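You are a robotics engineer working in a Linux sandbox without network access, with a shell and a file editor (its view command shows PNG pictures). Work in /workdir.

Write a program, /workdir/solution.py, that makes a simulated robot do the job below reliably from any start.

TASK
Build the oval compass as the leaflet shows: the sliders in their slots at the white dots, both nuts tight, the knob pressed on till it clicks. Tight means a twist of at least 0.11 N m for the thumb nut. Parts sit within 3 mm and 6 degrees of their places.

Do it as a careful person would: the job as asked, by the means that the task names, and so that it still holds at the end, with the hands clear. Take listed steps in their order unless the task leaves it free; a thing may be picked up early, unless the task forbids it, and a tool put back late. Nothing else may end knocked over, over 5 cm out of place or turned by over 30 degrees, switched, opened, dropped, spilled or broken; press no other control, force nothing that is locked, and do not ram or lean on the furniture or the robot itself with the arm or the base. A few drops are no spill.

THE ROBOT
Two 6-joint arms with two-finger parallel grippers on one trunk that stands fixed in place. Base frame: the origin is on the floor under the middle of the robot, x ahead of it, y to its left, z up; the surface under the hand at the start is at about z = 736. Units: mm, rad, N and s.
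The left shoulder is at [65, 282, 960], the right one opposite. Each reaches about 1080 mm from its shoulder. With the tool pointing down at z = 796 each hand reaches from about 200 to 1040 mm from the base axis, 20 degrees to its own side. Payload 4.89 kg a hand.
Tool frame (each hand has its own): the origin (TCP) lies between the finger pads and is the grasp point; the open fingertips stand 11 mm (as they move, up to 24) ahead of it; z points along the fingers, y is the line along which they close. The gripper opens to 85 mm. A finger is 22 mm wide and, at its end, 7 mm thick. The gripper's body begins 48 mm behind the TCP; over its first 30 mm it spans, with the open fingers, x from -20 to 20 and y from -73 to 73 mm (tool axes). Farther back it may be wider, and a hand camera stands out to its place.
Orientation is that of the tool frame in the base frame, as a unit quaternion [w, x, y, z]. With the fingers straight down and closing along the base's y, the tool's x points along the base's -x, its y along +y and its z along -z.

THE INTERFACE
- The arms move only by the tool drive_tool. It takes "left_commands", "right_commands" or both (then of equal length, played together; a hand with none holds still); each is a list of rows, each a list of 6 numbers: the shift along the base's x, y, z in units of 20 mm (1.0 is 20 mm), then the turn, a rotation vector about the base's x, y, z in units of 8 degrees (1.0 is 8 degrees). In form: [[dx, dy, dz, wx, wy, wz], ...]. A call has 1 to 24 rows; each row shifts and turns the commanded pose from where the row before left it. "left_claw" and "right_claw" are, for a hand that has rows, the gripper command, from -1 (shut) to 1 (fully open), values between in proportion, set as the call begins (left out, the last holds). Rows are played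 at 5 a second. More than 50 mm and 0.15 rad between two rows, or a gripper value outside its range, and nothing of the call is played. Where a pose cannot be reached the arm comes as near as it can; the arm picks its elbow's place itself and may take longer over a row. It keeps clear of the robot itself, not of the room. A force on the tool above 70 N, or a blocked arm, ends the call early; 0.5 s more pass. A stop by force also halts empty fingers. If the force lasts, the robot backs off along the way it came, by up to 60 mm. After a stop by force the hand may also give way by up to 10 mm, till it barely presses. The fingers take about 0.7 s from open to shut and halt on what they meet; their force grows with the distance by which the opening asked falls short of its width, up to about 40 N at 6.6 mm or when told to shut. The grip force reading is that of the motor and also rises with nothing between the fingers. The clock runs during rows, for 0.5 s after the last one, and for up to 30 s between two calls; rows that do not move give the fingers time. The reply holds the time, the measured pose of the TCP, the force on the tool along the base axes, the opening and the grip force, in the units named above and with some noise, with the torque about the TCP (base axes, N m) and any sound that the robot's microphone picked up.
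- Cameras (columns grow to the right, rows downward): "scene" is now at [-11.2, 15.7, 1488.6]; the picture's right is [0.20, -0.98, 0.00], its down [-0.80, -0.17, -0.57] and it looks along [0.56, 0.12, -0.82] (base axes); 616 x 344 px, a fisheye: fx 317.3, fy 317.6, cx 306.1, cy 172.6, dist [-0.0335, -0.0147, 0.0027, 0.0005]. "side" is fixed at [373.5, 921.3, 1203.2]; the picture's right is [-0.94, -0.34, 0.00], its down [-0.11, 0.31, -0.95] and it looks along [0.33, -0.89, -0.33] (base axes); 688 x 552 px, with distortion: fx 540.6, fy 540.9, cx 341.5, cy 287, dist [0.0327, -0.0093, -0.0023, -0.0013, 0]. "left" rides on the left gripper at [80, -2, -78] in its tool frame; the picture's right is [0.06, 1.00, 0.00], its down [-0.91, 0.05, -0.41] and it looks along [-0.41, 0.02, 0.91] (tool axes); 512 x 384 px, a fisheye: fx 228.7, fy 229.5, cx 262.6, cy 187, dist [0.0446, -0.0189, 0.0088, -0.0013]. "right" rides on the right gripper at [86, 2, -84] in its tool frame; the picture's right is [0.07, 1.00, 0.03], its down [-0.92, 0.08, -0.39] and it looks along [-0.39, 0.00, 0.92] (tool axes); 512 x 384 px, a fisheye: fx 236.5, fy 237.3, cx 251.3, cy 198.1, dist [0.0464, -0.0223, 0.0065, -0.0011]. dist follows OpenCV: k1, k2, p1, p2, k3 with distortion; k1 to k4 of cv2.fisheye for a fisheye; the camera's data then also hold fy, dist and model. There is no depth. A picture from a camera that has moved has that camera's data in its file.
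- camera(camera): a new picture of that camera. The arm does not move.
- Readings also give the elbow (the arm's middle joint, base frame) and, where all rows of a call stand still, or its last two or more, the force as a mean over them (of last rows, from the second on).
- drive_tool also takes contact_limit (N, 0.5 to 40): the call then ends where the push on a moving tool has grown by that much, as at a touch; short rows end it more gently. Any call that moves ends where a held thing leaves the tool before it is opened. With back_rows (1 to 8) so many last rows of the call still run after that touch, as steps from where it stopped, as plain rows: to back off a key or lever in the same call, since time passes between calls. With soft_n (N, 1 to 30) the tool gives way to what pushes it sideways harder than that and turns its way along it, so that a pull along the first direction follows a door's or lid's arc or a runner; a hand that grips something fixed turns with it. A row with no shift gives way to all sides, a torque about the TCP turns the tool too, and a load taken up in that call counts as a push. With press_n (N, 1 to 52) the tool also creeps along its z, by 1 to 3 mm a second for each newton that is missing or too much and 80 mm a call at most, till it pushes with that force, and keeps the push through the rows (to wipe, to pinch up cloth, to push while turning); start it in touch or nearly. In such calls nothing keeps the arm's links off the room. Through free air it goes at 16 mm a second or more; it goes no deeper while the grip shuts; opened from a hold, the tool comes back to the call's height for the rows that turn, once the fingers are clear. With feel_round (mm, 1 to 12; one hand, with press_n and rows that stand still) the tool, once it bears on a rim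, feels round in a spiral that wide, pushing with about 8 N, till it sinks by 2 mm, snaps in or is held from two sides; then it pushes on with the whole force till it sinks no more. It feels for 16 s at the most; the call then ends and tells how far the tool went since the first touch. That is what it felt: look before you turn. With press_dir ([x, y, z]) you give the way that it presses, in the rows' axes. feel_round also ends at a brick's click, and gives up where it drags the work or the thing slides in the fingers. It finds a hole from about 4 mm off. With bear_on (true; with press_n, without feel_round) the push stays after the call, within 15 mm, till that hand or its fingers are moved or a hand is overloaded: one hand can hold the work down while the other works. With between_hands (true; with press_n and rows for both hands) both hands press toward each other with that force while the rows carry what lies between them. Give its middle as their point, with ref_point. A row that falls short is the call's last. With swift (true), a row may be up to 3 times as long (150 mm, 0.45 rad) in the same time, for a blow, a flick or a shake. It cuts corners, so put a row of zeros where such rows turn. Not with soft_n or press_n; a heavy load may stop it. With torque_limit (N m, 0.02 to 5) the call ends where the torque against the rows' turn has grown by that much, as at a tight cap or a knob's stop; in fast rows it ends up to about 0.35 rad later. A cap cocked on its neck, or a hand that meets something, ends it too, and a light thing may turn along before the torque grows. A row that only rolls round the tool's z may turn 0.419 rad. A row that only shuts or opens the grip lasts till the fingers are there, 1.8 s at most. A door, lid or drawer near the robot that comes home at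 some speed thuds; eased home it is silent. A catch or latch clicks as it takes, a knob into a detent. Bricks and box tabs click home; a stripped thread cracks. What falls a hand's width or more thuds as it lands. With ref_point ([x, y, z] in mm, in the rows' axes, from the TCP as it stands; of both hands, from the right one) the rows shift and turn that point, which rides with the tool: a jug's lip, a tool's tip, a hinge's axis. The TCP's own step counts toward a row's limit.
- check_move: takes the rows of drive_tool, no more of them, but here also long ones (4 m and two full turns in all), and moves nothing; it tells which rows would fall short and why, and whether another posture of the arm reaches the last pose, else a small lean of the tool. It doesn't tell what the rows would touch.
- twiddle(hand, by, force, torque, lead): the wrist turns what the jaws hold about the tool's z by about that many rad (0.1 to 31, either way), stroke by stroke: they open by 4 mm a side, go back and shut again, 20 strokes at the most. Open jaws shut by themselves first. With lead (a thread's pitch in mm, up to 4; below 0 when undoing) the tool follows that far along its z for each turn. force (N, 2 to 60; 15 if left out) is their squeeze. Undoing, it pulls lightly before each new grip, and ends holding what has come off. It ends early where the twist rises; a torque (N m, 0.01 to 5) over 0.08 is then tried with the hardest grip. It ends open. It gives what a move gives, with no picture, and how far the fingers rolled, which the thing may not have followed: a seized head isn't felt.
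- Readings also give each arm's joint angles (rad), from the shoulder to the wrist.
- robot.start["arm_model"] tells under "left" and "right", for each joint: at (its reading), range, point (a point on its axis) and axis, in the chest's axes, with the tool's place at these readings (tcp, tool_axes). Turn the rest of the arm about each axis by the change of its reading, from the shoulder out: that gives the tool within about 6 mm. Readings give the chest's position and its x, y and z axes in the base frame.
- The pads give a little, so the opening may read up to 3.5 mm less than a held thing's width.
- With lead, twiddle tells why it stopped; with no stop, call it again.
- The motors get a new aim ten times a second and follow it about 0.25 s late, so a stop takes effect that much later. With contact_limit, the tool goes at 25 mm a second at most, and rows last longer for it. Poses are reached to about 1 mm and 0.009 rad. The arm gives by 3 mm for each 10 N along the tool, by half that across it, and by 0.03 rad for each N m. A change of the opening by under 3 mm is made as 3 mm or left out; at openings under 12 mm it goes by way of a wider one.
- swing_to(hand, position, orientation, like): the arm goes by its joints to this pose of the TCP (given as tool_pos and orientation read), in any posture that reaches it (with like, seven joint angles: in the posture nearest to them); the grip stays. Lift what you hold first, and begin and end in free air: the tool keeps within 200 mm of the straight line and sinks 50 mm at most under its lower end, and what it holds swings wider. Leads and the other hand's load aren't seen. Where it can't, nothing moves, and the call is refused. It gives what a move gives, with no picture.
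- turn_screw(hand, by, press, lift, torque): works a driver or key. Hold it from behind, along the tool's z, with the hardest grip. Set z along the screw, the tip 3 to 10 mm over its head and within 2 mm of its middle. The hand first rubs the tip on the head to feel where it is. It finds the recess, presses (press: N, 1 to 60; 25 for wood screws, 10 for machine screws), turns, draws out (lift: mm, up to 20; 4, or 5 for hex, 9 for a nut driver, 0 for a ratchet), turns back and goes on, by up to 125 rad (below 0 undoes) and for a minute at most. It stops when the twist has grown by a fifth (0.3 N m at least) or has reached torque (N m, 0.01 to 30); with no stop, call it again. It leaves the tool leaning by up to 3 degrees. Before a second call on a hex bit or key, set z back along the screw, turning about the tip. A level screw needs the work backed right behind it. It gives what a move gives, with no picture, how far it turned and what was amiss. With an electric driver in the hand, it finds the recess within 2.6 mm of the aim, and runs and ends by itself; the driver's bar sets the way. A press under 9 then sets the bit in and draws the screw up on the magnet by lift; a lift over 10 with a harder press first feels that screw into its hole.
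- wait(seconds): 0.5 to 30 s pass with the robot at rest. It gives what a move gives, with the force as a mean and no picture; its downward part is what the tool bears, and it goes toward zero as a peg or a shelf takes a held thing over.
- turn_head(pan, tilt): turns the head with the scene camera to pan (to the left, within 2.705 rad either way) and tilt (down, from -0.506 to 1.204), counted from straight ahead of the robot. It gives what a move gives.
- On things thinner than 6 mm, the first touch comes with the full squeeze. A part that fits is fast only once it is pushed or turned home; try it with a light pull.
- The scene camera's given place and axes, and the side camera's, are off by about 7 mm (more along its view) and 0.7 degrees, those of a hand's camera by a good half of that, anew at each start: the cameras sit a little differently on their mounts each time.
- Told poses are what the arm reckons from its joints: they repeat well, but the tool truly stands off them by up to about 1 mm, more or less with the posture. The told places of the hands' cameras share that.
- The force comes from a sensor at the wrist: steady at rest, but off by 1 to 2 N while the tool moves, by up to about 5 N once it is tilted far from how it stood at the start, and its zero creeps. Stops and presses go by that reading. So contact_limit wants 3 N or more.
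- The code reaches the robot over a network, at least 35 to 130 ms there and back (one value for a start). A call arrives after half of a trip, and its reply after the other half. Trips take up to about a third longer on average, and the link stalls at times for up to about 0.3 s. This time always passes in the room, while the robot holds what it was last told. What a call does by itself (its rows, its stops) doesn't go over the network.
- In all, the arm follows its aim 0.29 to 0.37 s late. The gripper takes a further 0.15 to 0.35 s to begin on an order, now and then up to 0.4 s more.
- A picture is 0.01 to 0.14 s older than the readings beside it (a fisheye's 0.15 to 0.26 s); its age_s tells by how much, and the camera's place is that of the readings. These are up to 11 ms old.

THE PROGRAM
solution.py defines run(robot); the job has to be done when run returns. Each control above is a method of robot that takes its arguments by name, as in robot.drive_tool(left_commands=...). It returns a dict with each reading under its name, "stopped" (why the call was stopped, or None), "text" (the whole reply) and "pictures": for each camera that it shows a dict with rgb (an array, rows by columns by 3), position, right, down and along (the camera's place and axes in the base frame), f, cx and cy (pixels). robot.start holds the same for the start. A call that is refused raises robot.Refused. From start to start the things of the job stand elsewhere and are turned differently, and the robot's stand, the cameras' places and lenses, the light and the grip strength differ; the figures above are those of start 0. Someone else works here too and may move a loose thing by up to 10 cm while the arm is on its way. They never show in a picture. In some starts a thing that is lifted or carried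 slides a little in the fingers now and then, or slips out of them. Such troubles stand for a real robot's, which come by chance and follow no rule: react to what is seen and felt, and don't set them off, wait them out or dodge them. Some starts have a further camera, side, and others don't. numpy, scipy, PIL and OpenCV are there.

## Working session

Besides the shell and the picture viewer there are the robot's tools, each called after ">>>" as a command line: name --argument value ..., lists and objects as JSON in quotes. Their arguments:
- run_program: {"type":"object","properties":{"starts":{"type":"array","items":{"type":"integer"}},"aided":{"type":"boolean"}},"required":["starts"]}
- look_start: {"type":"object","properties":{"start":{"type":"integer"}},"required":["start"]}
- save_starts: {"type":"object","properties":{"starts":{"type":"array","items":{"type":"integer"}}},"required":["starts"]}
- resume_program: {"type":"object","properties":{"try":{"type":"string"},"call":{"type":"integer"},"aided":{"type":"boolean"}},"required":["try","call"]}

Start 0 reads:
time: 0.0
left_tool_pos: [688.7, 306.9, 1029.0]
left_orientation: [0.0, 0.001, 1.0, 0.0]
left_ft_force: [0.0, 0.0, 0.0]
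left_moment: [0.0, 0.0, 0.0]
left_finger_gap: 85.2
left_finger_force: 0.1
left_joint angles: [-0.033, 0.344, 0.0, 1.457, 1.799, 1.571, -0.037]
left_elbow: [202.8, 417.9, 1360.1]
right_tool_pos: [607.9, -169.2, 986.5]
right_orientation: [-0.001, 0.0, 1.0, 0.0]
right_ft_force: [0.0, 0.0, 0.0]
right_moment: [0.0, 0.0, 0.0]
right_finger_gap: 85.2
right_finger_force: 0.1
right_joint angles: [0.204, 0.29, 0.0, 1.644, 1.932, 1.571, 0.204]
right_elbow: [177.1, -388.1, 1366.9]
chest position: [-0.1, 0.1, 960.0]
chest axes: [[1.0, 0.0, 0.0], [0.0, 1.0, 0.0], [0.0, 0.0, 1.0]]
head pan, tilt: [0.206, 0.965]
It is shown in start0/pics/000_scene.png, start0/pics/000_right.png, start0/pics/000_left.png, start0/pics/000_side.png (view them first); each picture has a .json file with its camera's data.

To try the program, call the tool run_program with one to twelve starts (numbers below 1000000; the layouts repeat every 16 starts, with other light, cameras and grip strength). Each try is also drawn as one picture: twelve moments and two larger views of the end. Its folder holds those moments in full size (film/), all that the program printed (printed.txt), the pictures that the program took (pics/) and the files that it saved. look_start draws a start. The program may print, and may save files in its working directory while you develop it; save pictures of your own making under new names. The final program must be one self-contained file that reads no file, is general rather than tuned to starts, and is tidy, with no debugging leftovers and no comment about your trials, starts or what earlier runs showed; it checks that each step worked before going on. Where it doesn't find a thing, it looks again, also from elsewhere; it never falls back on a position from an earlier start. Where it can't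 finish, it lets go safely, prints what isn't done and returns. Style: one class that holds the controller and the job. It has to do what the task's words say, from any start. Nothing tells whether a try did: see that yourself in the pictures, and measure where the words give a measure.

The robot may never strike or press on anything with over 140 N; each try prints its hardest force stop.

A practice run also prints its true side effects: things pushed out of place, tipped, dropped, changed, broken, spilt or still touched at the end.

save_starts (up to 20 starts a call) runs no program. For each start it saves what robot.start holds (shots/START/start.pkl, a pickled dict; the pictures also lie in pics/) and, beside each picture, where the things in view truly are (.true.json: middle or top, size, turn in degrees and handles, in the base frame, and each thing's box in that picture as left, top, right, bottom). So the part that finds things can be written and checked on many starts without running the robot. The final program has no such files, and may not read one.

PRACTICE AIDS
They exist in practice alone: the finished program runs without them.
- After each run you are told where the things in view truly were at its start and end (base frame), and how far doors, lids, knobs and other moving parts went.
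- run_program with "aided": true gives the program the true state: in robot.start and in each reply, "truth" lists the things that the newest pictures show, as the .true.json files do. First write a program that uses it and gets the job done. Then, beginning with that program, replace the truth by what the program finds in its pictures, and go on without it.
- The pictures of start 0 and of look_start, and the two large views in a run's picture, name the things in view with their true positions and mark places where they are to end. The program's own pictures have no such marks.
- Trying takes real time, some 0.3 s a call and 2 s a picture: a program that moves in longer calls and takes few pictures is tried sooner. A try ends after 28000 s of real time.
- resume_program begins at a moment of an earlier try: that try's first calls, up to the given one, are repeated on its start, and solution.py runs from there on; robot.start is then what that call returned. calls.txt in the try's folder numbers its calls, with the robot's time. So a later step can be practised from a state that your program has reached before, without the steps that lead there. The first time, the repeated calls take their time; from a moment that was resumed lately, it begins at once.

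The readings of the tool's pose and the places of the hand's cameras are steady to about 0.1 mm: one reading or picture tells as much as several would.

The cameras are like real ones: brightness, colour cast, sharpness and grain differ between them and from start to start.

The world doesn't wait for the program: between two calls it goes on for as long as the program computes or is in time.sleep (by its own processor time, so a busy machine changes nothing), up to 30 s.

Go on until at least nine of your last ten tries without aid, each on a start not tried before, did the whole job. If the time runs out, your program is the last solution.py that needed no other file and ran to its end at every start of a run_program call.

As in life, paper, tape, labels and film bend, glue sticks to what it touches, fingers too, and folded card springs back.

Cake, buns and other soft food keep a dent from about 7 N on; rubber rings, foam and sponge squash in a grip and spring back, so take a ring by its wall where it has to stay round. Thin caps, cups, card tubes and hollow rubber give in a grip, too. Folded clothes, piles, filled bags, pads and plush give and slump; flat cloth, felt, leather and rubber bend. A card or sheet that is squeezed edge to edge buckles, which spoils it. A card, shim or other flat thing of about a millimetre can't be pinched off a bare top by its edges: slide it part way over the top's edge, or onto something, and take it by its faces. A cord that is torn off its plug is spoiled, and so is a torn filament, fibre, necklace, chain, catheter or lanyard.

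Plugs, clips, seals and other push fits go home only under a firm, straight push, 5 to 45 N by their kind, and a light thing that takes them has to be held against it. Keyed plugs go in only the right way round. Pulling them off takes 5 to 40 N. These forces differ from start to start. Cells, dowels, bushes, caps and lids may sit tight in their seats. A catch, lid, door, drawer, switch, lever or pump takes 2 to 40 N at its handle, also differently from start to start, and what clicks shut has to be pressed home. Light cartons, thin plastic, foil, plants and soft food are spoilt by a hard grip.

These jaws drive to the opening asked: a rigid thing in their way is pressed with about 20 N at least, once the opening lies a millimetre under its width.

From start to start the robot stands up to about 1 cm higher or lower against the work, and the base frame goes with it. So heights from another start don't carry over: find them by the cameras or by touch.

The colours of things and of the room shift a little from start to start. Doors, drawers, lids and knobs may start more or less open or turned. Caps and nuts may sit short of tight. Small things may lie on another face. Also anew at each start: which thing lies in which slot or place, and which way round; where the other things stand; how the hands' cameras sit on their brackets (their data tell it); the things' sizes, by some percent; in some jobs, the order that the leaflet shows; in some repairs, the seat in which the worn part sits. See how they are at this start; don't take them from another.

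```bash
cd /workdir; ls -laR . | head -50; cat start0/pics/*.json; nproc; free -g; python3 -c "import cv2, numpy, scipy; print(cv2.__version__, numpy.__version__, scipy.__version__)"
```

```text
.:
total 16
drwxr-xr-x  4 agent agent 4096 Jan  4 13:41 .
drwxr-xr-x 22 root  root  4096 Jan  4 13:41 ..
drwxr-xr-x  2 agent agent 4096 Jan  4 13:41 pics
drwxr-xr-x  3 agent agent 4096 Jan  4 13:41 start0

./pics:
total 8
drwxr-xr-x 2 agent agent 4096 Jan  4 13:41 .
drwxr-xr-x 4 agent agent 4096 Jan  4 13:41 ..

./start0:
total 12
drwxr-xr-x 3 agent agent 4096 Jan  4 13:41 .
drwxr-xr-x 4 agent agent 4096 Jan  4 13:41 ..
drwxr-xr-x 2 agent agent 4096 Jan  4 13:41 pics

./start0/pics:
total 1456
drwxr-xr-x 2 agent agent   4096 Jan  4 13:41 .
drwxr-xr-x 3 agent agent   4096 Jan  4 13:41 ..
-rw-r--r-- 1 agent agent    273 Jan  1  1970 000_left.json
-rw-r--r-- 1 agent agent 260266 Jan  1  1970 000_left.png
-rw-r--r-- 1 agent agent    276 Jan  1  1970 000_right.json
-rw-r--r-- 1 agent agent 293896 Jan  1  1970 000_right.png
-rw-r--r-- 1 agent agent    272 Jan  1  1970 000_scene.json
-rw-r--r-- 1 agent agent 302319 Jan  1  1970 000_scene.png
-rw-r--r-- 1 agent agent    277 Jan  1  1970 000_side.json
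-rw-r--r-- 1 agent agent 606081 Jan  1  1970 000_side.png
{"position": [609.0, 305.4, 1106.4], "right": [-0.0536, 0.9986, -0.0006], "down": [0.9101, 0.0492, 0.4115], "along": [0.411, 0.0215, -0.9113], "f": 228.7, "cx": 262.6, "cy": 187.0, "fy": 229.5, "dist": [0.0446, -0.0189, 0.0088, -0.0013], "model": "fisheye", "age_s": 0.197}{"position": [520.7, -166.3, 1071.5], "right": [-0.0715, 0.9969, -0.0342], "down": [0.9194, 0.0792, 0.3853], "along": [0.3867, -0.0038, -0.9222], "f": 236.5, "cx": 251.3, "cy": 198.1, "fy": 237.3, "dist": [0.0464, -0.0223, 0.0065, -0.0011], "model": "fisheye", "age_s": 0.235}{"position": [-11.2, 15.7, 1488.6], "right": [0.2049, -0.9788, 0.0], "down": [-0.8047, -0.1685, -0.5693], "along": [0.5572, 0.1167, -0.8222], "f": 317.3, "cx": 306.1, "cy": 172.6, "fy": 317.6, "dist": [-0.0335, -0.0147, 0.0027, 0.0005], "model": "fisheye", "age_s": 0.213}{"position": [373.5, 921.3, 1203.2], "right": [-0.9388, -0.3446, 0.0], "down": [-0.1124, 0.3063, -0.9453], "along": [0.3257, -0.8874, -0.3263], "f": 540.6, "cx": 341.5, "cy": 287.0, "fy": 540.9, "dist": [0.0327, -0.0093, -0.0023, -0.0013, 0], "model": "radial", "age_s": 0.109}2
               total        used        free      shared  buff/cache   available
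Mem:               3           0           3           0           0           3
Swap:              0           0           0
4.12.0 2.3.5 1.16.1
```

View /workdir/start0/pics/000_scene.png

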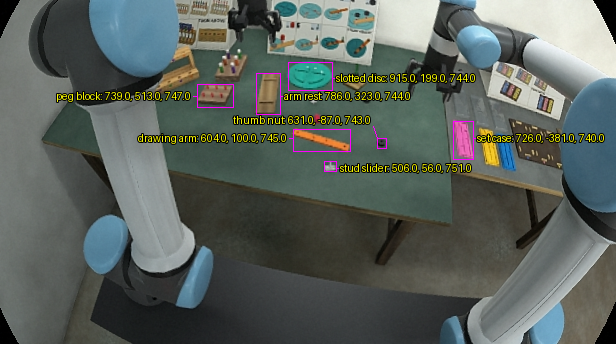

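View /workdir/start0/pics/000_right.png

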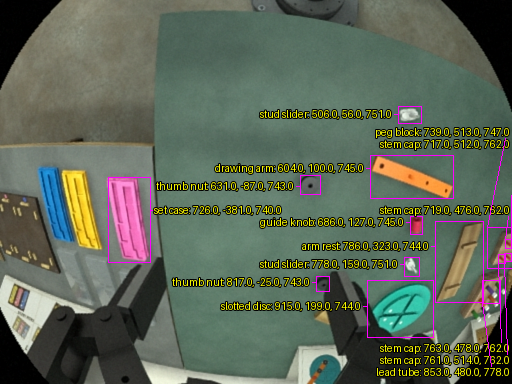

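View /workdir/start0/pics/000_left.png

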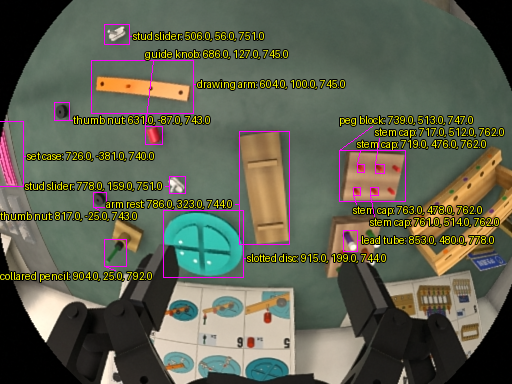

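View /workdir/start0/pics/000_side.png

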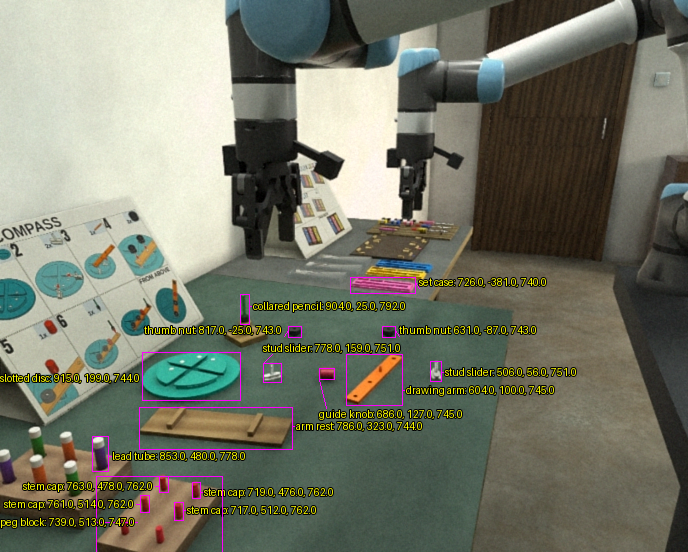

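>>> save_starts --starts '[0,1,2,3,4,5,6,7,8,9,10,11,12,13,14,15]'

```text
shots/0: start.pkl, pics/000_scene.true.json, pics/000_right.true.json, pics/000_left.true.json, pics/000_side.true.json
shots/1: start.pkl, pics/000_scene.true.json, pics/000_right.true.json, pics/000_left.true.json, pics/000_side.true.json
shots/2: start.pkl, pics/000_scene.true.json, pics/000_right.true.json, pics/000_left.true.json, pics/000_side.true.json
shots/3: start.pkl, pics/000_scene.true.json, pics/000_right.true.json, pics/000_left.true.json, pics/000_side.true.json
shots/4: start.pkl, pics/000_scene.true.json, pics/000_right.true.json, pics/000_left.true.json, pics/000_side.true.json
shots/5: start.pkl, pics/000_scene.true.json, pics/000_right.true.json, pics/000_left.true.json, pics/000_side.true.json
shots/6: start.pkl, pics/000_scene.true.json, pics/000_right.true.json, pics/000_left.true.json, pics/000_side.true.json
shots/7: start.pkl, pics/000_scene.true.json, pics/000_right.true.json, pics/000_left.true.json, pics/000_side.true.json
shots/8: start.pkl, pics/000_scene.true.json, pics/000_right.true.json, pics/000_left.true.json, pics/000_side.true.json
shots/9: start.pkl, pics/000_scene.true.json, pics/000_right.true.json, pics/000_left.true.json, pics/000_side.true.json
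shots/10: start.pkl, pics/000_scene.true.json, pics/000_right.true.json, pics/000_left.true.json, pics/000_side.true.json
shots/11: start.pkl, pics/000_scene.true.json, pics/000_right.true.json, pics/000_left.true.json, pics/000_side.true.json
shots/12: start.pkl, pics/000_scene.true.json, pics/000_right.true.json, pics/000_left.true.json, pics/000_side.true.json
shots/13: start.pkl, pics/000_scene.true.json, pics/000_right.true.json, pics/000_left.true.json, pics/000_side.true.json
shots/14: start.pkl, pics/000_scene.true.json, pics/000_right.true.json, pics/000_left.true.json, pics/000_side.true.json
shots/15: start.pkl, pics/000_scene.true.json, pics/000_right.true.json, pics/000_left.true.json, pics/000_side.true.json
```

```bash
cd /workdir; ls shots/0 shots/0/pics; cat shots/0/pics/000_left.true.json; echo; python3 -c "
import pickle
s=pickle.load(open('shots/0/start.pkl','rb'))
for k,v in s.items():
    if k!='pictures': print(k, v)
for k,v in s['pictures'].items():
    print(k, {a:(b if a!='rgb' else b.shape) for a,b in v.items()})
"
```

```text
shots/0:
pics
start.pkl

shots/0/pics:
000_left.json
000_left.png
000_left.true.json
000_right.json
000_right.png
000_right.true.json
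000_scene.json
000_scene.png
000_scene.true.json
000_side.json
000_side.png
000_side.true.json
{"time_s": 0.0, "things": [{"name": "slotted disc", "centre": [915.0, 199.0, 744.0], "size": [166.0, 166.0, 17.0], "yaw": -2.0, "tilt": 0, "foot_top_z": [736.0, 753.0], "box": [163, 210, 243, 277]}, {"name": "stud slider", "centre": [778.0, 159.0, 751.0], "size": [30.0, 17.0, 30.0], "yaw": -134.0, "tilt": 0, "foot_top_z": [735.0, 766.0], "box": [169, 176, 185, 193]}, {"name": "stud slider", "centre": [506.0, 56.0, 751.0], "size": [30.0, 17.0, 30.0], "yaw": 107.0, "tilt": 0, "foot_top_z": [735.0, 766.0], "box": [104, 24, 129, 44]}, {"name": "drawing arm", "centre": [604.0, 100.0, 745.0], "size": [180.0, 23.0, 18.0], "yaw": -100.0, "tilt": 0, "foot_top_z": [735.0, 754.0], "box": [91, 60, 193, 113]}, {"name": "collared pencil", "centre": [904.0, 25.0, 792.0], "size": [17.0, 17.0, 81.0], "yaw": -118.0, "tilt": 0, "foot_top_z": [751.0, 833.0], "box": [104, 239, 126, 266]}, {"name": "thumb nut", "centre": [817.0, -25.0, 743.0], "size": [27.0, 27.0, 15.0], "yaw": 115.0, "tilt": 0, "foot_top_z": [735.0, 750.0], "box": [93, 192, 106, 207]}, {"name": "thumb nut", "centre": [631.0, -87.0, 743.0], "size": [27.0, 27.0, 15.0], "yaw": -121.0, "tilt": 0, "foot_top_z": [735.0, 750.0], "box": [54, 102, 69, 120]}, {"name": "guide knob", "centre": [686.0, 127.0, 745.0], "size": [19.0, 19.0, 26.0], "yaw": -164.0, "tilt": 90, "foot_top_z": [735.0, 755.0], "box": [145, 126, 162, 144]}, {"name": "arm rest", "centre": [786.0, 323.0, 744.0], "size": [65.0, 215.0, 17.0], "yaw": -80.0, "tilt": 0, "foot_top_z": [735.0, 753.0], "box": [239, 131, 289, 244]}, {"name": "stem cap", "centre": [719.0, 476.0, 762.0], "size": [8.0, 8.0, 18.0], "yaw": -87.0, "tilt": 0, "foot_top_z": [753.0, 771.0], "box": [357, 164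, 364, 172]}, {"name": "stem cap", "centre": [763.0, 478.0, 762.0], "size": [8.0, 8.0, 18.0], "yaw": -87.0, "tilt": 0, "foot_top_z": [753.0, 771.0], "box": [353, 187, 360, 195]}, {"name": "stem cap", "centre": [717.0, 512.0, 762.0], "size": [8.0, 8.0, 18.0], "yaw": -87.0, "tilt": 0, "foot_top_z": [753.0, 771.0], "box": [375, 164, 384, 173]}, {"name": "set case", "centre": [726.0, -381.0, 740.0], "size": [58.0, 160.0, 10.0], "yaw": -89.0, "tilt": 0, "foot_top_z": [735.0, 745.0], "box": [-8, 121, 23, 186]}, {"name": "stem cap", "centre": [761.0, 514.0, 762.0], "size": [8.0, 8.0, 18.0], "yaw": -87.0, "tilt": 0, "foot_top_z": [753.0, 771.0], "box": [370, 187, 378, 195]}, {"name": "lead tube", "centre": [853.0, 480.0, 778.0], "size": [13.0, 13.0, 56.0], "yaw": -85.0, "tilt": 0, "foot_top_z": [750.0, 806.0], "box": [343, 230, 357, 251]}, {"name": "peg block", "centre": [739.0, 513.0, 747.0], "size": [110.0, 90.0, 24.0], "yaw": -87.0, "tilt": 0, "foot_top_z": [735.0, 759.0], "box": [339, 150, 405, 201]}]}
stopped None
text time: 0.0
left_tool_pos: [688.7, 306.9, 1029.0]
left_orientation: [0.0, 0.001, 1.0, 0.0]
left_ft_force: [0.0, 0.0, 0.0]
left_moment: [0.0, 0.0, 0.0]
left_finger_gap: 85.2
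left_finger_force: 0.1
left_joint angles: [-0.033, 0.344, 0.0, 1.457, 1.799, 1.571, -0.037]
left_elbow: [202.8, 417.9, 1360.1]
right_tool_pos: [607.9, -169.2, 986.5]
right_orientation: [-0.001, 0.0, 1.0, 0.0]
right_ft_force: [0.0, 0.0, 0.0]
right_moment: [0.0, 0.0, 0.0]
right_finger_gap: 85.2
right_finger_force: 0.1
right_joint angles: [0.204, 0.29, 0.0, 1.644, 1.932, 1.571, 0.204]
right_elbow: [177.1, -388.1, 1366.9]
chest position: [-0.1, 0.1, 960.0]
chest axes: [[1.0, 0.0, 0.0], [0.0, 1.0, 0.0], [0.0, 0.0, 1.0]]
head pan, tilt: [0.206, 0.965]
time 0.0
left_tool_pos [688.7, 306.9, 1029.0]
left_orientation [0.0, 0.001, 1.0, 0.0]
left_ft_force [0.0, 0.0, 0.0]
left_moment [0.0, 0.0, 0.0]
left_finger_gap 85.2
left_finger_force 0.1
left_joint angles [-0.033, 0.344, 0.0, 1.457, 1.799, 1.571, -0.037]
left_elbow [202.8, 417.9, 1360.1]
right_tool_pos [607.9, -169.2, 986.5]
right_orientation [-0.001, 0.0, 1.0, 0.0]
right_ft_force [0.0, 0.0, 0.0]
right_moment [0.0, 0.0, 0.0]
right_finger_gap 85.2
right_finger_force 0.1
right_joint angles [0.204, 0.29, 0.0, 1.644, 1.932, 1.571, 0.204]
right_elbow [177.1, -388.1, 1366.9]
chest position [-0.1, 0.1, 960.0]
chest axes [[1.0, 0.0, 0.0], [0.0, 1.0, 0.0], [0.0, 0.0, 1.0]]
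head pan, tilt [0.206, 0.965]
arm_model {'left': {'at': [-0.03351, 0.34296, 0.0, 1.45735, 1.80013, 1.57027, -0.03595], 'range': [[-2.96706, 2.96706], [-1.65806, 1.95477], [0.0, 0.0], [0.03491, 2.86234], [-1.15192, 4.76475], [-2.96706, 2.96706], [-3.05433, 3.05433]], 'point': [[60.0, 420.0, 0.0], [64.6, 282.1, 0.0], [64.6, 282.1, 0.0], [203.1, 417.8, 400.2], [584.6, 430.6, 311.0], [588.8, 303.6, 311.0], [688.8, 306.9, 211.0]], 'axis': [[0.0, 0.0, -1.0], [-0.0335, 0.9994, 0.0], [0.0, 0.0, 0.0], [-0.0335, 0.9994, 0.0], [0.0335, -0.9994, 0.0], [0.9994, 0.0335, -0.0002], [0.0002, 0.0005, 1.0]], 'slides': [False, False, False, False, False, False, False], 'tcp': [688.7, 306.9, 69.0], 'tool_axes': [[-1.0, 0.0025, 0.0002], [0.0025, 1.0, -0.0005], [-0.0002, -0.0005, -1.0]]}, 'right': {'at': [0.2049, 0.2892, 0.0, 1.6434, 1.93138, 1.57027, 0.2049], 'range': [[-2.96706, 2.96706], [-1.65806, 1.95477], [0.0, 0.0], [0.03491, 2.86234], [-1.15192, 4.76475], [-2.96706, 2.96706], [-3.05433, 3.05433]], 'point': [[60.0, -420.0, 0.0], [31.9, -284.9, 0.0], [31.9, -284.9, 0.0], [177.3, -388.5, 407.3], [536.2, -313.8, 268.6], [510.3, -189.5, 268.6], [608.1, -169.1, 168.5]], 'axis': [[0.0, 0.0, 1.0], [-0.2036, 0.9791, 0.0], [0.0, 0.0, 0.0], [-0.2036, 0.9791, 0.0], [0.2036, -0.9791, 0.0], [-0.9791, -0.2036, 0.0012], [-0.0013, 0.0003, -1.0]], 'slides': [False, False, False, False, False, False, False], 'tcp': [607.9, -169.1, 26.4], 'tool_axes': [[-1.0, -0.0001, 0.0013], [-0.0001, 1.0, 0.0003], [-0.0013, 0.0003, -1.0]]}}
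scene {'position': array([ -11.2,   15.7, 1488.6]), 'right': array([ 0.2049, -0.9788,  0.    ]), 'down': array([-0.8047, -0.1685, -0.5693]), 'along': array([ 0.5572,  0.1167, -0.8222]), 'f': 317.3, 'cx': 306.1, 'cy': 172.6, 'fy': 317.6, 'dist': array([-0.0335, -0.0147,  0.0027,  0.0005]), 'model': 'fisheye', 'age_s': 0.213, 'rgb': (344, 616, 3)}
right {'position': array([ 520.7, -166.3, 1071.5]), 'right': array([-0.0715,  0.9969, -0.0342]), 'down': array([0.9194, 0.0792, 0.3853]), 'along': array([ 0.3867, -0.0038, -0.9222]), 'f': 236.5, 'cx': 251.3, 'cy': 198.1, 'fy': 237.3, 'dist': array([ 0.0464, -0.0223,  0.0065, -0.0011]), 'model': 'fisheye', 'age_s': 0.235, 'rgb': (384, 512, 3)}
left {'position': array([ 609. ,  305.4, 1106.4]), 'right': array([-5.360e-02,  9.986e-01, -6.000e-04]), 'down': array([0.9101, 0.0492, 0.4115]), 'along': array([ 0.411 ,  0.0215, -0.9113]), 'f': 228.7, 'cx': 262.6, 'cy': 187.0, 'fy': 229.5, 'dist': array([ 0.0446, -0.0189,  0.0088, -0.0013]), 'model': 'fisheye', 'age_s': 0.197, 'rgb': (384, 512, 3)}
side {'position': array([ 373.5,  921.3, 1203.2]), 'right': array([-0.9388, -0.3446,  0.    ]), 'down': array([-0.1124,  0.3063, -0.9453]), 'along': array([ 0.3257, -0.8874, -0.3263]), 'f': 540.6, 'cx': 341.5, 'cy': 287.0, 'fy': 540.9, 'dist': array([ 0.0327, -0.0093, -0.0023, -0.0013,  0.    ]), 'model': 'radial', 'age_s': 0.109, 'rgb': (552, 688, 3)}
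```

```bash
cd /workdir; mkdir -p tmp; cat > tmp/list.py <<'E'
import json,glob,pickle,sys
for s in map(int,sys.argv[1:]):
    st=pickle.load(open(f'shots/{s}/start.pkl','rb'))
    print('==',s,st['left_tool_pos'],st['right_tool_pos'],st['head pan, tilt'],list(st['pictures']))
    seen={}
    for f in glob.glob(f'shots/{s}/pics/*.true.json'):
        for t in json.load(open(f))['things']:
            seen[(t['name'],tuple(t['centre']))]=t
    for k in sorted(seen):
        t=seen[k]
        if t['name'] in('stem cap','lead tube'):continue
        print('  ',t['name'],t['centre'],t['size'],t['yaw'],t['tilt'],t['foot_top_z'],{a:b for a,b in t.items() if a not in('name','centre','size','yaw','tilt','foot_top_z','box')} or '')
E
python3 tmp/list.py 0 1 2 3 4 5 6 7 8 9 10 11 12 13 14 15
```

```text
== 0 [688.7, 306.9, 1029.0] [607.9, -169.2, 986.5] [0.206, 0.965] ['scene', 'right', 'left', 'side']
   arm rest [786.0, 323.0, 744.0] [65.0, 215.0, 17.0] -80.0 0 [735.0, 753.0] 
   collared pencil [904.0, 25.0, 792.0] [17.0, 17.0, 81.0] -118.0 0 [751.0, 833.0] 
   drawing arm [604.0, 100.0, 745.0] [180.0, 23.0, 18.0] -100.0 0 [735.0, 754.0] 
   guide knob [686.0, 127.0, 745.0] [19.0, 19.0, 26.0] -164.0 90 [735.0, 755.0] 
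   peg block [739.0, 513.0, 747.0] [110.0, 90.0, 24.0] -87.0 0 [735.0, 759.0] 
   set case [726.0, -381.0, 740.0] [58.0, 160.0, 10.0] -89.0 0 [735.0, 745.0] 
   slotted disc [915.0, 199.0, 744.0] [166.0, 166.0, 17.0] -2.0 0 [736.0, 753.0] 
   stud slider [506.0, 56.0, 751.0] [30.0, 17.0, 30.0] 107.0 0 [735.0, 766.0] 
   stud slider [778.0, 159.0, 751.0] [30.0, 17.0, 30.0] -134.0 0 [735.0, 766.0] 
   thumb nut [631.0, -87.0, 743.0] [27.0, 27.0, 15.0] -121.0 0 [735.0, 750.0] 
   thumb nut [817.0, -25.0, 743.0] [27.0, 27.0, 15.0] 115.0 0 [735.0, 750.0] 
== 1 [609.9, 362.4, 986.1] [553.3, -89.7, 1056.4] [0.232, 0.785] ['scene', 'right', 'left', 'side']
   arm rest [683.0, 425.0, 745.0] [59.0, 196.0, 17.0] -53.0 0 [736.0, 753.0] 
   collared pencil [931.0, 15.0, 791.0] [17.0, 17.0, 79.0] -58.0 0 [752.0, 830.0] 
   drawing arm [611.0, 103.0, 745.0] [175.0, 23.0, 18.0] -84.0 0 [736.0, 754.0] 
   guide knob [787.0, 79.0, 746.0] [19.0, 19.0, 25.0] -45.0 90 [736.0, 755.0] 
   peg block [640.0, 579.0, 748.0] [110.0, 90.0, 24.0] -84.0 0 [736.0, 760.0] 
   slotted disc [811.0, 299.0, 745.0] [161.0, 161.0, 17.0] 167.0 0 [736.0, 753.0] 
   stud slider [670.0, 244.0, 751.0] [29.0, 17.0, 29.0] 150.0 0 [736.0, 766.0] 
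   stud slider [674.0, -80.0, 751.0] [29.0, 17.0, 29.0] 0.0 0 [736.0, 766.0] 
   thumb nut [730.0, 70.0, 744.0] [26.0, 26.0, 14.0] -17.0 0 [736.0, 751.0] 
   thumb nut [898.0, 117.0, 744.0] [26.0, 26.0, 14.0] 171.0 0 [736.0, 751.0] 
== 2 [524.3, 198.6, 1085.9] [690.0, -392.8, 987.6] [0.195, 0.922] ['scene', 'right', 'left', 'side']
   case lid [936.0, -458.0, 754.0] [58.0, 160.0, 15.0] -90.0 0 [746.0, 761.0] 
   collared pencil [1048.0, -105.0, 802.0] [17.0, 17.0, 80.0] -90.0 0 [762.0, 842.0] 
   drawing arm [662.0, 82.0, 755.0] [178.0, 23.0, 18.0] -150.0 0 [746.0, 764.0] 
   guide knob [788.0, 30.0, 756.0] [19.0, 19.0, 25.0] 55.0 90 [746.0, 765.0] 
   set case [726.0, -456.0, 751.0] [58.0, 160.0, 10.0] -100.0 0 [746.0, 756.0] 
   set case [740.0, -563.0, 751.0] [58.0, 160.0, 10.0] -93.0 0 [746.0, 756.0] 
   slotted disc [912.0, 114.0, 755.0] [164.0, 164.0, 17.0] -94.0 0 [746.0, 763.0] 
   stud slider [711.0, -157.0, 761.0] [30.0, 17.0, 30.0] 137.0 0 [746.0, 776.0] 
   stud slider [769.0, -45.0, 761.0] [30.0, 17.0, 30.0] 61.0 0 [746.0, 776.0] 
   thumb nut [807.0, -86.0, 754.0] [26.0, 26.0, 15.0] 167.0 0 [746.0, 761.0] 
   thumb nut [902.0, -179.0, 754.0] [26.0, 26.0, 15.0] -63.0 0 [746.0, 761.0] 
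== 3 [552.6, 92.9, 1024.3] [669.4, -359.7, 1003.4] [-0.03, 0.771] ['scene', 'right', 'left', 'side']
   arm rest [841.0, 175.0, 757.0] [56.0, 188.0, 19.0] -107.0 0 [747.0, 766.0] 
   case lid [879.0, -576.0, 755.0] [58.0, 160.0, 15.0] -94.0 0 [747.0, 762.0] 
   collared pencil [916.0, -240.0, 798.0] [15.0, 15.0, 73.0] -104.0 0 [761.0, 835.0] 
   drawing arm [802.0, 256.0, 755.0] [163.0, 21.0, 16.0] -27.0 0 [747.0, 764.0] 
   guide knob [576.0, -285.0, 756.0] [17.0, 17.0, 23.0] -22.0 90 [747.0, 765.0] 
   pencil holder [916.0, -240.0, 765.0] [58.0, 58.0, 35.0] -104.0 0 [747.0, 782.0] 
   set case [677.0, -559.0, 752.0] [58.0, 160.0, 10.0] -105.0 0 [747.0, 757.0] 
   set case [678.0, -662.0, 752.0] [58.0, 160.0, 10.0] -92.0 0 [747.0, 757.0] 
   slotted disc [802.0, 49.0, 755.0] [150.0, 150.0, 15.0] -11.0 0 [747.0, 763.0] 
   stud slider [557.0, -118.0, 761.0] [27.0, 15.0, 27.0] 166.0 0 [747.0, 775.0] 
   stud slider [733.0, -264.0, 761.0] [27.0, 15.0, 27.0] 156.0 0 [747.0, 775.0] 
   thumb nut [710.0, -307.0, 754.0] [24.0, 24.0, 13.0] -65.0 0 [747.0, 761.0] 
   thumb nut [834.0, -201.0, 754.0] [24.0, 24.0, 13.0] 91.0 0 [747.0, 761.0] 
== 4 [684.4, 312.9, 993.1] [659.0, -305.0, 1062.8] [0.223, 0.757] ['scene', 'right', 'left', 'side']
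   arm rest [793.0, 417.0, 747.0] [61.0, 202.0, 18.0] -62.0 0 [738.0, 756.0] 
   collared pencil [1024.0, -67.0, 787.0] [15.0, 15.0, 71.0] -5.0 0 [752.0, 823.0] 
   drawing arm [738.0, 336.0, 753.0] [157.0, 20.0, 16.0] -74.0 5 [738.0, 767.0] 
   guide knob [886.0, -51.0, 747.0] [17.0, 17.0, 22.0] 83.0 90 [738.0, 755.0] 
   set case [807.0, -383.0, 743.0] [58.0, 160.0, 10.0] -90.0 0 [738.0, 748.0] 
   set case [808.0, -470.0, 743.0] [58.0, 160.0, 10.0] -90.0 0 [738.0, 748.0] 
   slotted disc [929.0, 183.0, 746.0] [145.0, 145.0, 15.0] -69.0 0 [738.0, 753.0] 
   stud slider [849.0, -106.0, 752.0] [26.0, 15.0, 27.0] 139.0 0 [738.0, 765.0] 
   stud slider [893.0, 20.0, 752.0] [26.0, 15.0, 27.0] 40.0 0 [738.0, 765.0] 
   thumb nut [797.0, 109.0, 745.0] [23.0, 23.0, 13.0] -39.0 0 [738.0, 751.0] 
   thumb nut [827.0, 16.0, 745.0] [23.0, 23.0, 13.0] -56.0 0 [738.0, 751.0] 
== 5 [493.6, 265.8, 1052.5] [609.2, -172.5, 1004.5] [0.058, 0.833] ['scene', 'right', 'left', 'side']
   arm rest [744.0, 351.0, 748.0] [60.0, 200.0, 17.0] -101.0 0 [740.0, 756.0] 
   collared pencil [844.0, -90.0, 791.0] [16.0, 16.0, 75.0] -107.0 0 [754.0, 829.0] 
   drawing arm [892.0, 179.0, 748.0] [166.0, 22.0, 17.0] -90.0 0 [740.0, 756.0] 
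   guide knob [865.0, -1.0, 748.0] [18.0, 18.0, 24.0] 77.0 90 [740.0, 757.0] 
   peg block [612.0, 498.0, 752.0] [110.0, 90.0, 24.0] -40.0 0 [740.0, 764.0] 
   pencil holder [844.0, -90.0, 757.0] [59.0, 59.0, 35.0] -107.0 0 [740.0, 775.0] 
   set case [698.0, -433.0, 745.0] [58.0, 160.0, 10.0] -70.0 0 [740.0, 750.0] 
   slotted disc [708.0, 170.0, 747.0] [153.0, 153.0, 16.0] 75.0 0 [740.0, 755.0] 
   stud slider [536.0, -68.0, 754.0] [27.0, 16.0, 28.0] -170.0 0 [740.0, 768.0] 
   stud slider [675.0, -106.0, 754.0] [27.0, 16.0, 28.0] 128.0 0 [740.0, 768.0] 
   thumb nut [708.0, -32.0, 746.0] [24.0, 24.0, 14.0] -162.0 0 [740.0, 753.0] 
   thumb nut [852.0, 47.0, 746.0] [24.0, 24.0, 14.0] 0.0 0 [740.0, 753.0] 
== 6 [623.0, 270.5, 1065.8] [647.2, -321.9, 1018.3] [-0.023, 1.075] ['scene', 'right', 'left', 'side']
   arm rest [777.0, 290.0, 755.0] [57.0, 189.0, 17.0] -109.0 0 [746.0, 763.0] 
   collared pencil [866.0, -135.0, 803.0] [17.0, 17.0, 82.0] -109.0 0 [762.0, 844.0] 
   drawing arm [856.0, 54.0, 772.0] [181.0, 24.0, 18.0] 7.0 0 [763.0, 782.0] 
   guide knob [700.0, 4.0, 756.0] [19.0, 19.0, 26.0] -11.0 90 [746.0, 765.0] 
   peg block [624.0, 479.0, 758.0] [110.0, 90.0, 24.0] -97.0 0 [746.0, 770.0] 
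   set case [680.0, -486.0, 751.0] [58.0, 160.0, 10.0] -89.0 0 [746.0, 756.0] 
   set case [682.0, -573.0, 751.0] [58.0, 160.0, 10.0] -89.0 0 [746.0, 756.0] 
   slotted disc [811.0, 50.0, 755.0] [167.0, 167.0, 17.0] -11.0 0 [746.0, 763.0] 
   stud slider [571.0, -112.0, 761.0] [30.0, 17.0, 31.0] 165.0 0 [746.0, 777.0] 
   stud slider [629.0, -62.0, 761.0] [30.0, 17.0, 31.0] -48.0 0 [746.0, 777.0] 
   thumb nut [688.0, -79.0, 754.0] [27.0, 27.0, 15.0] 180.0 0 [746.0, 761.0] 
   thumb nut [711.0, -137.0, 754.0] [27.0, 27.0, 15.0] 169.0 0 [746.0, 761.0] 
== 7 [540.1, 150.8, 1081.8] [554.3, -291.2, 1068.4] [-0.096, 0.74] ['scene', 'right', 'left', 'side']
   collared pencil [949.0, -315.0, 794.0] [16.0, 16.0, 78.0] -83.0 0 [755.0, 834.0] 
   drawing arm [771.0, 12.0, 758.0] [174.0, 23.0, 17.0] 152.0 6 [740.0, 776.0] 
   guide knob [888.0, -315.0, 749.0] [19.0, 19.0, 25.0] -86.0 90 [740.0, 758.0] 
   slotted disc [881.0, -47.0, 748.0] [161.0, 161.0, 16.0] 151.0 0 [740.0, 756.0] 
   stud slider [661.0, -180.0, 755.0] [29.0, 16.0, 29.0] -137.0 0 [740.0, 769.0] 
   stud slider [840.0, -321.0, 755.0] [29.0, 16.0, 29.0] -75.0 0 [740.0, 769.0] 
   thumb nut [836.0, -230.0, 747.0] [26.0, 26.0, 14.0] -112.0 0 [740.0, 754.0] 
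   thumb nut [1005.0, -148.0, 747.0] [26.0, 26.0, 14.0] 57.0 0 [740.0, 754.0] 
== 8 [647.9, 250.2, 1008.5] [633.8, -319.7, 1015.5] [0.026, 0.84] ['scene', 'right', 'left', 'side']
   arm rest [813.0, 322.0, 743.0] [56.0, 188.0, 17.0] -76.0 0 [735.0, 752.0] 
   collared pencil [928.0, -157.0, 790.0] [17.0, 17.0, 80.0] -78.0 0 [750.0, 830.0] 
   drawing arm [750.0, 104.0, 747.0] [176.0, 23.0, 18.0] -77.0 21 [735.0, 760.0] 
   guide knob [588.0, 65.0, 744.0] [19.0, 19.0, 25.0] 87.0 90 [735.0, 754.0] 
   peg block [731.0, 492.0, 747.0] [110.0, 90.0, 24.0] -131.0 0 [735.0, 759.0] 
   set case [650.0, -448.0, 740.0] [58.0, 160.0, 10.0] -84.0 0 [735.0, 745.0] 
   set case [662.0, -549.0, 740.0] [58.0, 160.0, 10.0] -95.0 0 [735.0, 745.0] 
   slotted disc [846.0, 107.0, 743.0] [163.0, 163.0, 17.0] -137.0 0 [735.0, 752.0] 
   stud slider [699.0, -215.0, 750.0] [29.0, 17.0, 30.0] 33.0 0 [735.0, 765.0] 
   stud slider [869.0, -54.0, 750.0] [29.0, 17.0, 30.0] 35.0 0 [735.0, 765.0] 
   thumb nut [772.0, -56.0, 742.0] [26.0, 26.0, 15.0] 144.0 0 [735.0, 749.0] 
   thumb nut [802.0, -182.0, 742.0] [26.0, 26.0, 15.0] -51.0 0 [735.0, 749.0] 
== 9 [602.9, 416.2, 1007.9] [533.6, -169.9, 988.0] [0.414, 0.859] ['scene', 'right', 'left', 'side']
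   arm rest [662.0, 413.0, 753.0] [63.0, 209.0, 17.0] -82.0 0 [745.0, 762.0] 
   collared pencil [844.0, 54.0, 795.0] [15.0, 15.0, 73.0] -71.0 0 [759.0, 832.0] 
   drawing arm [852.0, 235.0, 753.0] [161.0, 21.0, 16.0] -70.0 0 [745.0, 761.0] 
   guide knob [640.0, 218.0, 753.0] [17.0, 17.0, 23.0] 5.0 90 [745.0, 762.0] 
   peg block [574.0, 612.0, 757.0] [110.0, 90.0, 24.0] -88.0 0 [745.0, 769.0] 
   set case [685.0, -339.0, 750.0] [58.0, 160.0, 10.0] -84.0 0 [745.0, 755.0] 
   slotted disc [499.0, 215.0, 752.0] [149.0, 149.0, 15.0] 152.0 0 [745.0, 760.0] 
   stud slider [671.0, 161.0, 758.0] [27.0, 15.0, 27.0] -10.0 0 [745.0, 772.0] 
   stud slider [797.0, 106.0, 758.0] [27.0, 15.0, 27.0] 165.0 0 [745.0, 772.0] 
   thumb nut [524.0, 69.0, 751.0] [24.0, 24.0, 13.0] -105.0 0 [745.0, 758.0] 
   thumb nut [705.0, 3.0, 751.0] [24.0, 24.0, 13.0] -104.0 0 [745.0, 758.0] 
== 10 [638.7, 214.4, 1079.9] [639.7, -276.4, 1004.5] [0.407, 0.789] ['scene', 'right', 'left', 'side']
   arm rest [855.0, 332.0, 751.0] [64.0, 213.0, 18.0] -69.0 180 [742.0, 760.0] 
   case lid [824.0, -510.0, 750.0] [58.0, 160.0, 15.0] -98.0 0 [742.0, 757.0] 
   collared pencil [834.0, -122.0, 793.0] [15.0, 15.0, 73.0] -103.0 0 [756.0, 829.0] 
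   drawing arm [775.0, 212.0, 750.0] [161.0, 21.0, 16.0] 152.0 0 [742.0, 758.0] 
   guide knob [636.0, -85.0, 751.0] [17.0, 17.0, 23.0] -173.0 90 [742.0, 759.0] 
   pencil holder [834.0, -122.0, 759.0] [57.0, 57.0, 34.0] -103.0 0 [742.0, 776.0] 
   set case [590.0, -562.0, 747.0] [58.0, 160.0, 10.0] -86.0 0 [742.0, 752.0] 
   set case [640.0, -448.0, 747.0] [58.0, 160.0, 10.0] -93.0 0 [742.0, 752.0] 
   slotted disc [820.0, 2.0, 750.0] [149.0, 149.0, 15.0] -106.0 0 [742.0, 757.0] 
   stud slider [757.0, -229.0, 756.0] [27.0, 15.0, 27.0] -90.0 0 [742.0, 769.0] 
   stud slider [758.0, -121.0, 756.0] [27.0, 15.0, 27.0] -167.0 0 [742.0, 769.0] 
   thumb nut [572.0, -34.0, 749.0] [24.0, 24.0, 13.0] 83.0 0 [742.0, 756.0] 
   thumb nut [655.0, -34.0, 749.0] [24.0, 24.0, 13.0] 163.0 0 [742.0, 756.0] 
== 11 [686.8, 294.8, 1013.6] [598.5, -283.8, 986.5] [-0.309, 0.766] ['scene', 'right', 'left', 'side']
   arm rest [802.0, 364.0, 749.0] [59.0, 197.0, 18.0] -93.0 180 [740.0, 759.0] 
   collared pencil [938.0, -41.0, 796.0] [17.0, 17.0, 81.0] -109.0 0 [756.0, 837.0] 
   drawing arm [769.0, -5.0, 754.0] [179.0, 23.0, 18.0] -92.0 3 [740.0, 768.0] 
   guide knob [584.0, 19.0, 750.0] [19.0, 19.0, 25.0] 52.0 90 [740.0, 759.0] 
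   set case [747.0, -406.0, 745.0] [58.0, 160.0, 10.0] -92.0 0 [740.0, 750.0] 
   slotted disc [814.0, 137.0, 749.0] [166.0, 166.0, 17.0] -135.0 0 [740.0, 757.0] 
   stud slider [588.0, -128.0, 755.0] [30.0, 17.0, 30.0] 103.0 0 [740.0, 770.0] 
   stud slider [774.0, -172.0, 755.0] [30.0, 17.0, 30.0] -129.0 0 [740.0, 770.0] 
   thumb nut [730.0, -16.0, 748.0] [27.0, 27.0, 15.0] -155.0 0 [740.0, 755.0] 
   thumb nut [843.0, -72.0, 748.0] [27.0, 27.0, 15.0] -149.0 0 [740.0, 755.0] 
== 12 [626.5, 162.9, 1009.7] [622.6, -322.9, 1039.1] [-0.211, 0.96] ['scene', 'right', 'left', 'side']
   arm rest [775.0, 314.0, 740.0] [57.0, 190.0, 17.0] -98.0 0 [731.0, 748.0] 
   collared pencil [874.0, -156.0, 786.0] [17.0, 17.0, 79.0] -89.0 0 [747.0, 826.0] 
   drawing arm [830.0, 21.0, 752.0] [176.0, 23.0, 18.0] -117.0 8 [731.0, 773.0] 
   guide knob [687.0, -54.0, 741.0] [19.0, 19.0, 25.0] 55.0 90 [731.0, 750.0] 
   peg block [653.0, 439.0, 743.0] [110.0, 90.0, 24.0] -46.0 0 [731.0, 755.0] 
   set case [710.0, -479.0, 736.0] [58.0, 160.0, 10.0] -85.0 0 [731.0, 741.0] 
   slotted disc [891.0, 87.0, 740.0] [162.0, 162.0, 17.0] -39.0 0 [731.0, 748.0] 
   stud slider [674.0, 38.0, 746.0] [29.0, 17.0, 30.0] -86.0 0 [731.0, 761.0] 
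   stud slider [789.0, -214.0, 746.0] [29.0, 17.0, 30.0] -49.0 0 [731.0, 761.0] 
   thumb nut [634.0, -53.0, 739.0] [26.0, 26.0, 15.0] -54.0 0 [731.0, 746.0] 
   thumb nut [867.0, -262.0, 739.0] [26.0, 26.0, 15.0] 83.0 0 [731.0, 746.0] 
== 13 [657.2, 313.9, 1051.3] [635.7, -176.5, 990.8] [0.51, 0.419] ['scene', 'right', 'left', 'side']
   collared pencil [881.0, -13.0, 800.0] [17.0, 17.0, 79.0] -83.0 0 [760.0, 839.0] 
   drawing arm [847.0, 231.0, 765.0] [175.0, 23.0, 18.0] -2.0 9 [745.0, 785.0] 
   guide knob [782.0, 33.0, 754.0] [19.0, 19.0, 25.0] -4.0 90 [745.0, 763.0] 
   peg block [718.0, 555.0, 757.0] [110.0, 90.0, 24.0] -61.0 0 [745.0, 769.0] 
   pencil holder [881.0, -13.0, 763.0] [62.0, 62.0, 37.0] -83.0 0 [745.0, 782.0] 
   set case [811.0, -345.0, 750.0] [58.0, 160.0, 10.0] -91.0 0 [745.0, 755.0] 
   slotted disc [761.0, 190.0, 753.0] [162.0, 162.0, 17.0] -39.0 0 [745.0, 761.0] 
   stud slider [601.0, 20.0, 760.0] [29.0, 17.0, 30.0] -4.0 0 [745.0, 774.0] 
   stud slider [761.0, -81.0, 760.0] [29.0, 17.0, 30.0] -89.0 0 [745.0, 774.0] 
   thumb nut [800.0, -133.0, 752.0] [26.0, 26.0, 14.0] -13.0 0 [745.0, 759.0] 
   thumb nut [953.0, 150.0, 752.0] [26.0, 26.0, 14.0] -89.0 0 [745.0, 759.0] 
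== 14 [529.3, 183.2, 1047.2] [645.9, -377.6, 1017.2] [0.162, 0.988] ['scene', 'right', 'left', 'side']
   arm rest [803.0, 228.0, 755.0] [57.0, 190.0, 19.0] -108.0 180 [746.0, 764.0] 
   case lid [870.0, -508.0, 753.0] [58.0, 160.0, 15.0] -81.0 0 [746.0, 760.0] 
   collared pencil [915.0, -150.0, 798.0] [16.0, 16.0, 76.0] -62.0 0 [760.0, 836.0] 
   drawing arm [877.0, -10.0, 754.0] [168.0, 22.0, 17.0] -1.0 0 [746.0, 763.0] 
   guide knob [735.0, 25.0, 758.0] [18.0, 18.0, 24.0] -68.0 0 [746.0, 770.0] 
   set case [649.0, -576.0, 751.0] [58.0, 160.0, 10.0] -85.0 0 [746.0, 756.0] 
   set case [654.0, -465.0, 751.0] [58.0, 160.0, 10.0] -100.0 0 [746.0, 756.0] 
   slotted disc [583.0, 26.0, 754.0] [155.0, 155.0, 16.0] -14.0 0 [746.0, 762.0] 
   stud slider [664.0, -72.0, 760.0] [28.0, 16.0, 28.0] 120.0 0 [746.0, 774.0] 
   stud slider [718.0, -104.0, 760.0] [28.0, 16.0, 28.0] 63.0 0 [746.0, 774.0] 
   thumb nut [633.0, -126.0, 753.0] [25.0, 25.0, 14.0] 60.0 0 [746.0, 760.0] 
   thumb nut [789.0, -124.0, 753.0] [25.0, 25.0, 14.0] 100.0 0 [746.0, 760.0] 
== 15 [580.3, 207.9, 1023.0] [675.0, -328.2, 1022.0] [0.18, 0.44] ['scene', 'right', 'left', 'side']
   arm rest [704.0, 222.0, 747.0] [58.0, 195.0, 18.0] -123.0 0 [738.0, 756.0] 
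   case lid [844.0, -501.0, 745.0] [58.0, 160.0, 15.0] -84.0 0 [738.0, 753.0] 
   collared pencil [910.0, -200.0, 788.0] [15.0, 15.0, 72.0] -79.0 0 [752.0, 824.0] 
   drawing arm [679.0, 205.0, 758.0] [159.0, 21.0, 16.0] 116.0 9 [738.0, 778.0] 
   guide knob [738.0, -197.0, 746.0] [17.0, 17.0, 23.0] -44.0 90 [738.0, 755.0] 
   peg block [631.0, 431.0, 750.0] [110.0, 90.0, 24.0] -87.0 0 [738.0, 762.0] 
   set case [652.0, -520.0, 743.0] [58.0, 160.0, 10.0] -91.0 0 [738.0, 748.0] 
   slotted disc [785.0, -10.0, 746.0] [147.0, 147.0, 15.0] -29.0 0 [738.0, 753.0] 
   stud slider [643.0, -165.0, 751.0] [26.0, 15.0, 27.0] 97.0 0 [738.0, 765.0] 
   stud slider [670.0, -97.0, 751.0] [26.0, 15.0, 27.0] 126.0 0 [738.0, 765.0] 
   thumb nut [626.0, 51.0, 745.0] [24.0, 24.0, 13.0] -140.0 0 [738.0, 751.0] 
   thumb nut [653.0, -43.0, 745.0] [24.0, 24.0, 13.0] -26.0 0 [738.0, 751.0] 
```

```bash
cd /workdir; python3 -c "
import cv2,numpy as np
for n,ss in enumerate([range(0,8),range(8,16)]):
    ims=[cv2.imread(f'shots/{s}/pics/000_scene.png') for s in ss]
    ims=[cv2.resize(i[0:230,80:560],None,fx=1.6,fy=1.6,interpolation=cv2.INTER_CUBIC) for i in ims]
    cv2.imwrite(f'tmp/scenes{n}.png',np.vstack([np.hstack(ims[i:i+2]) for i in range(0,8,2)]))
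"
```

```text
(no output)
```

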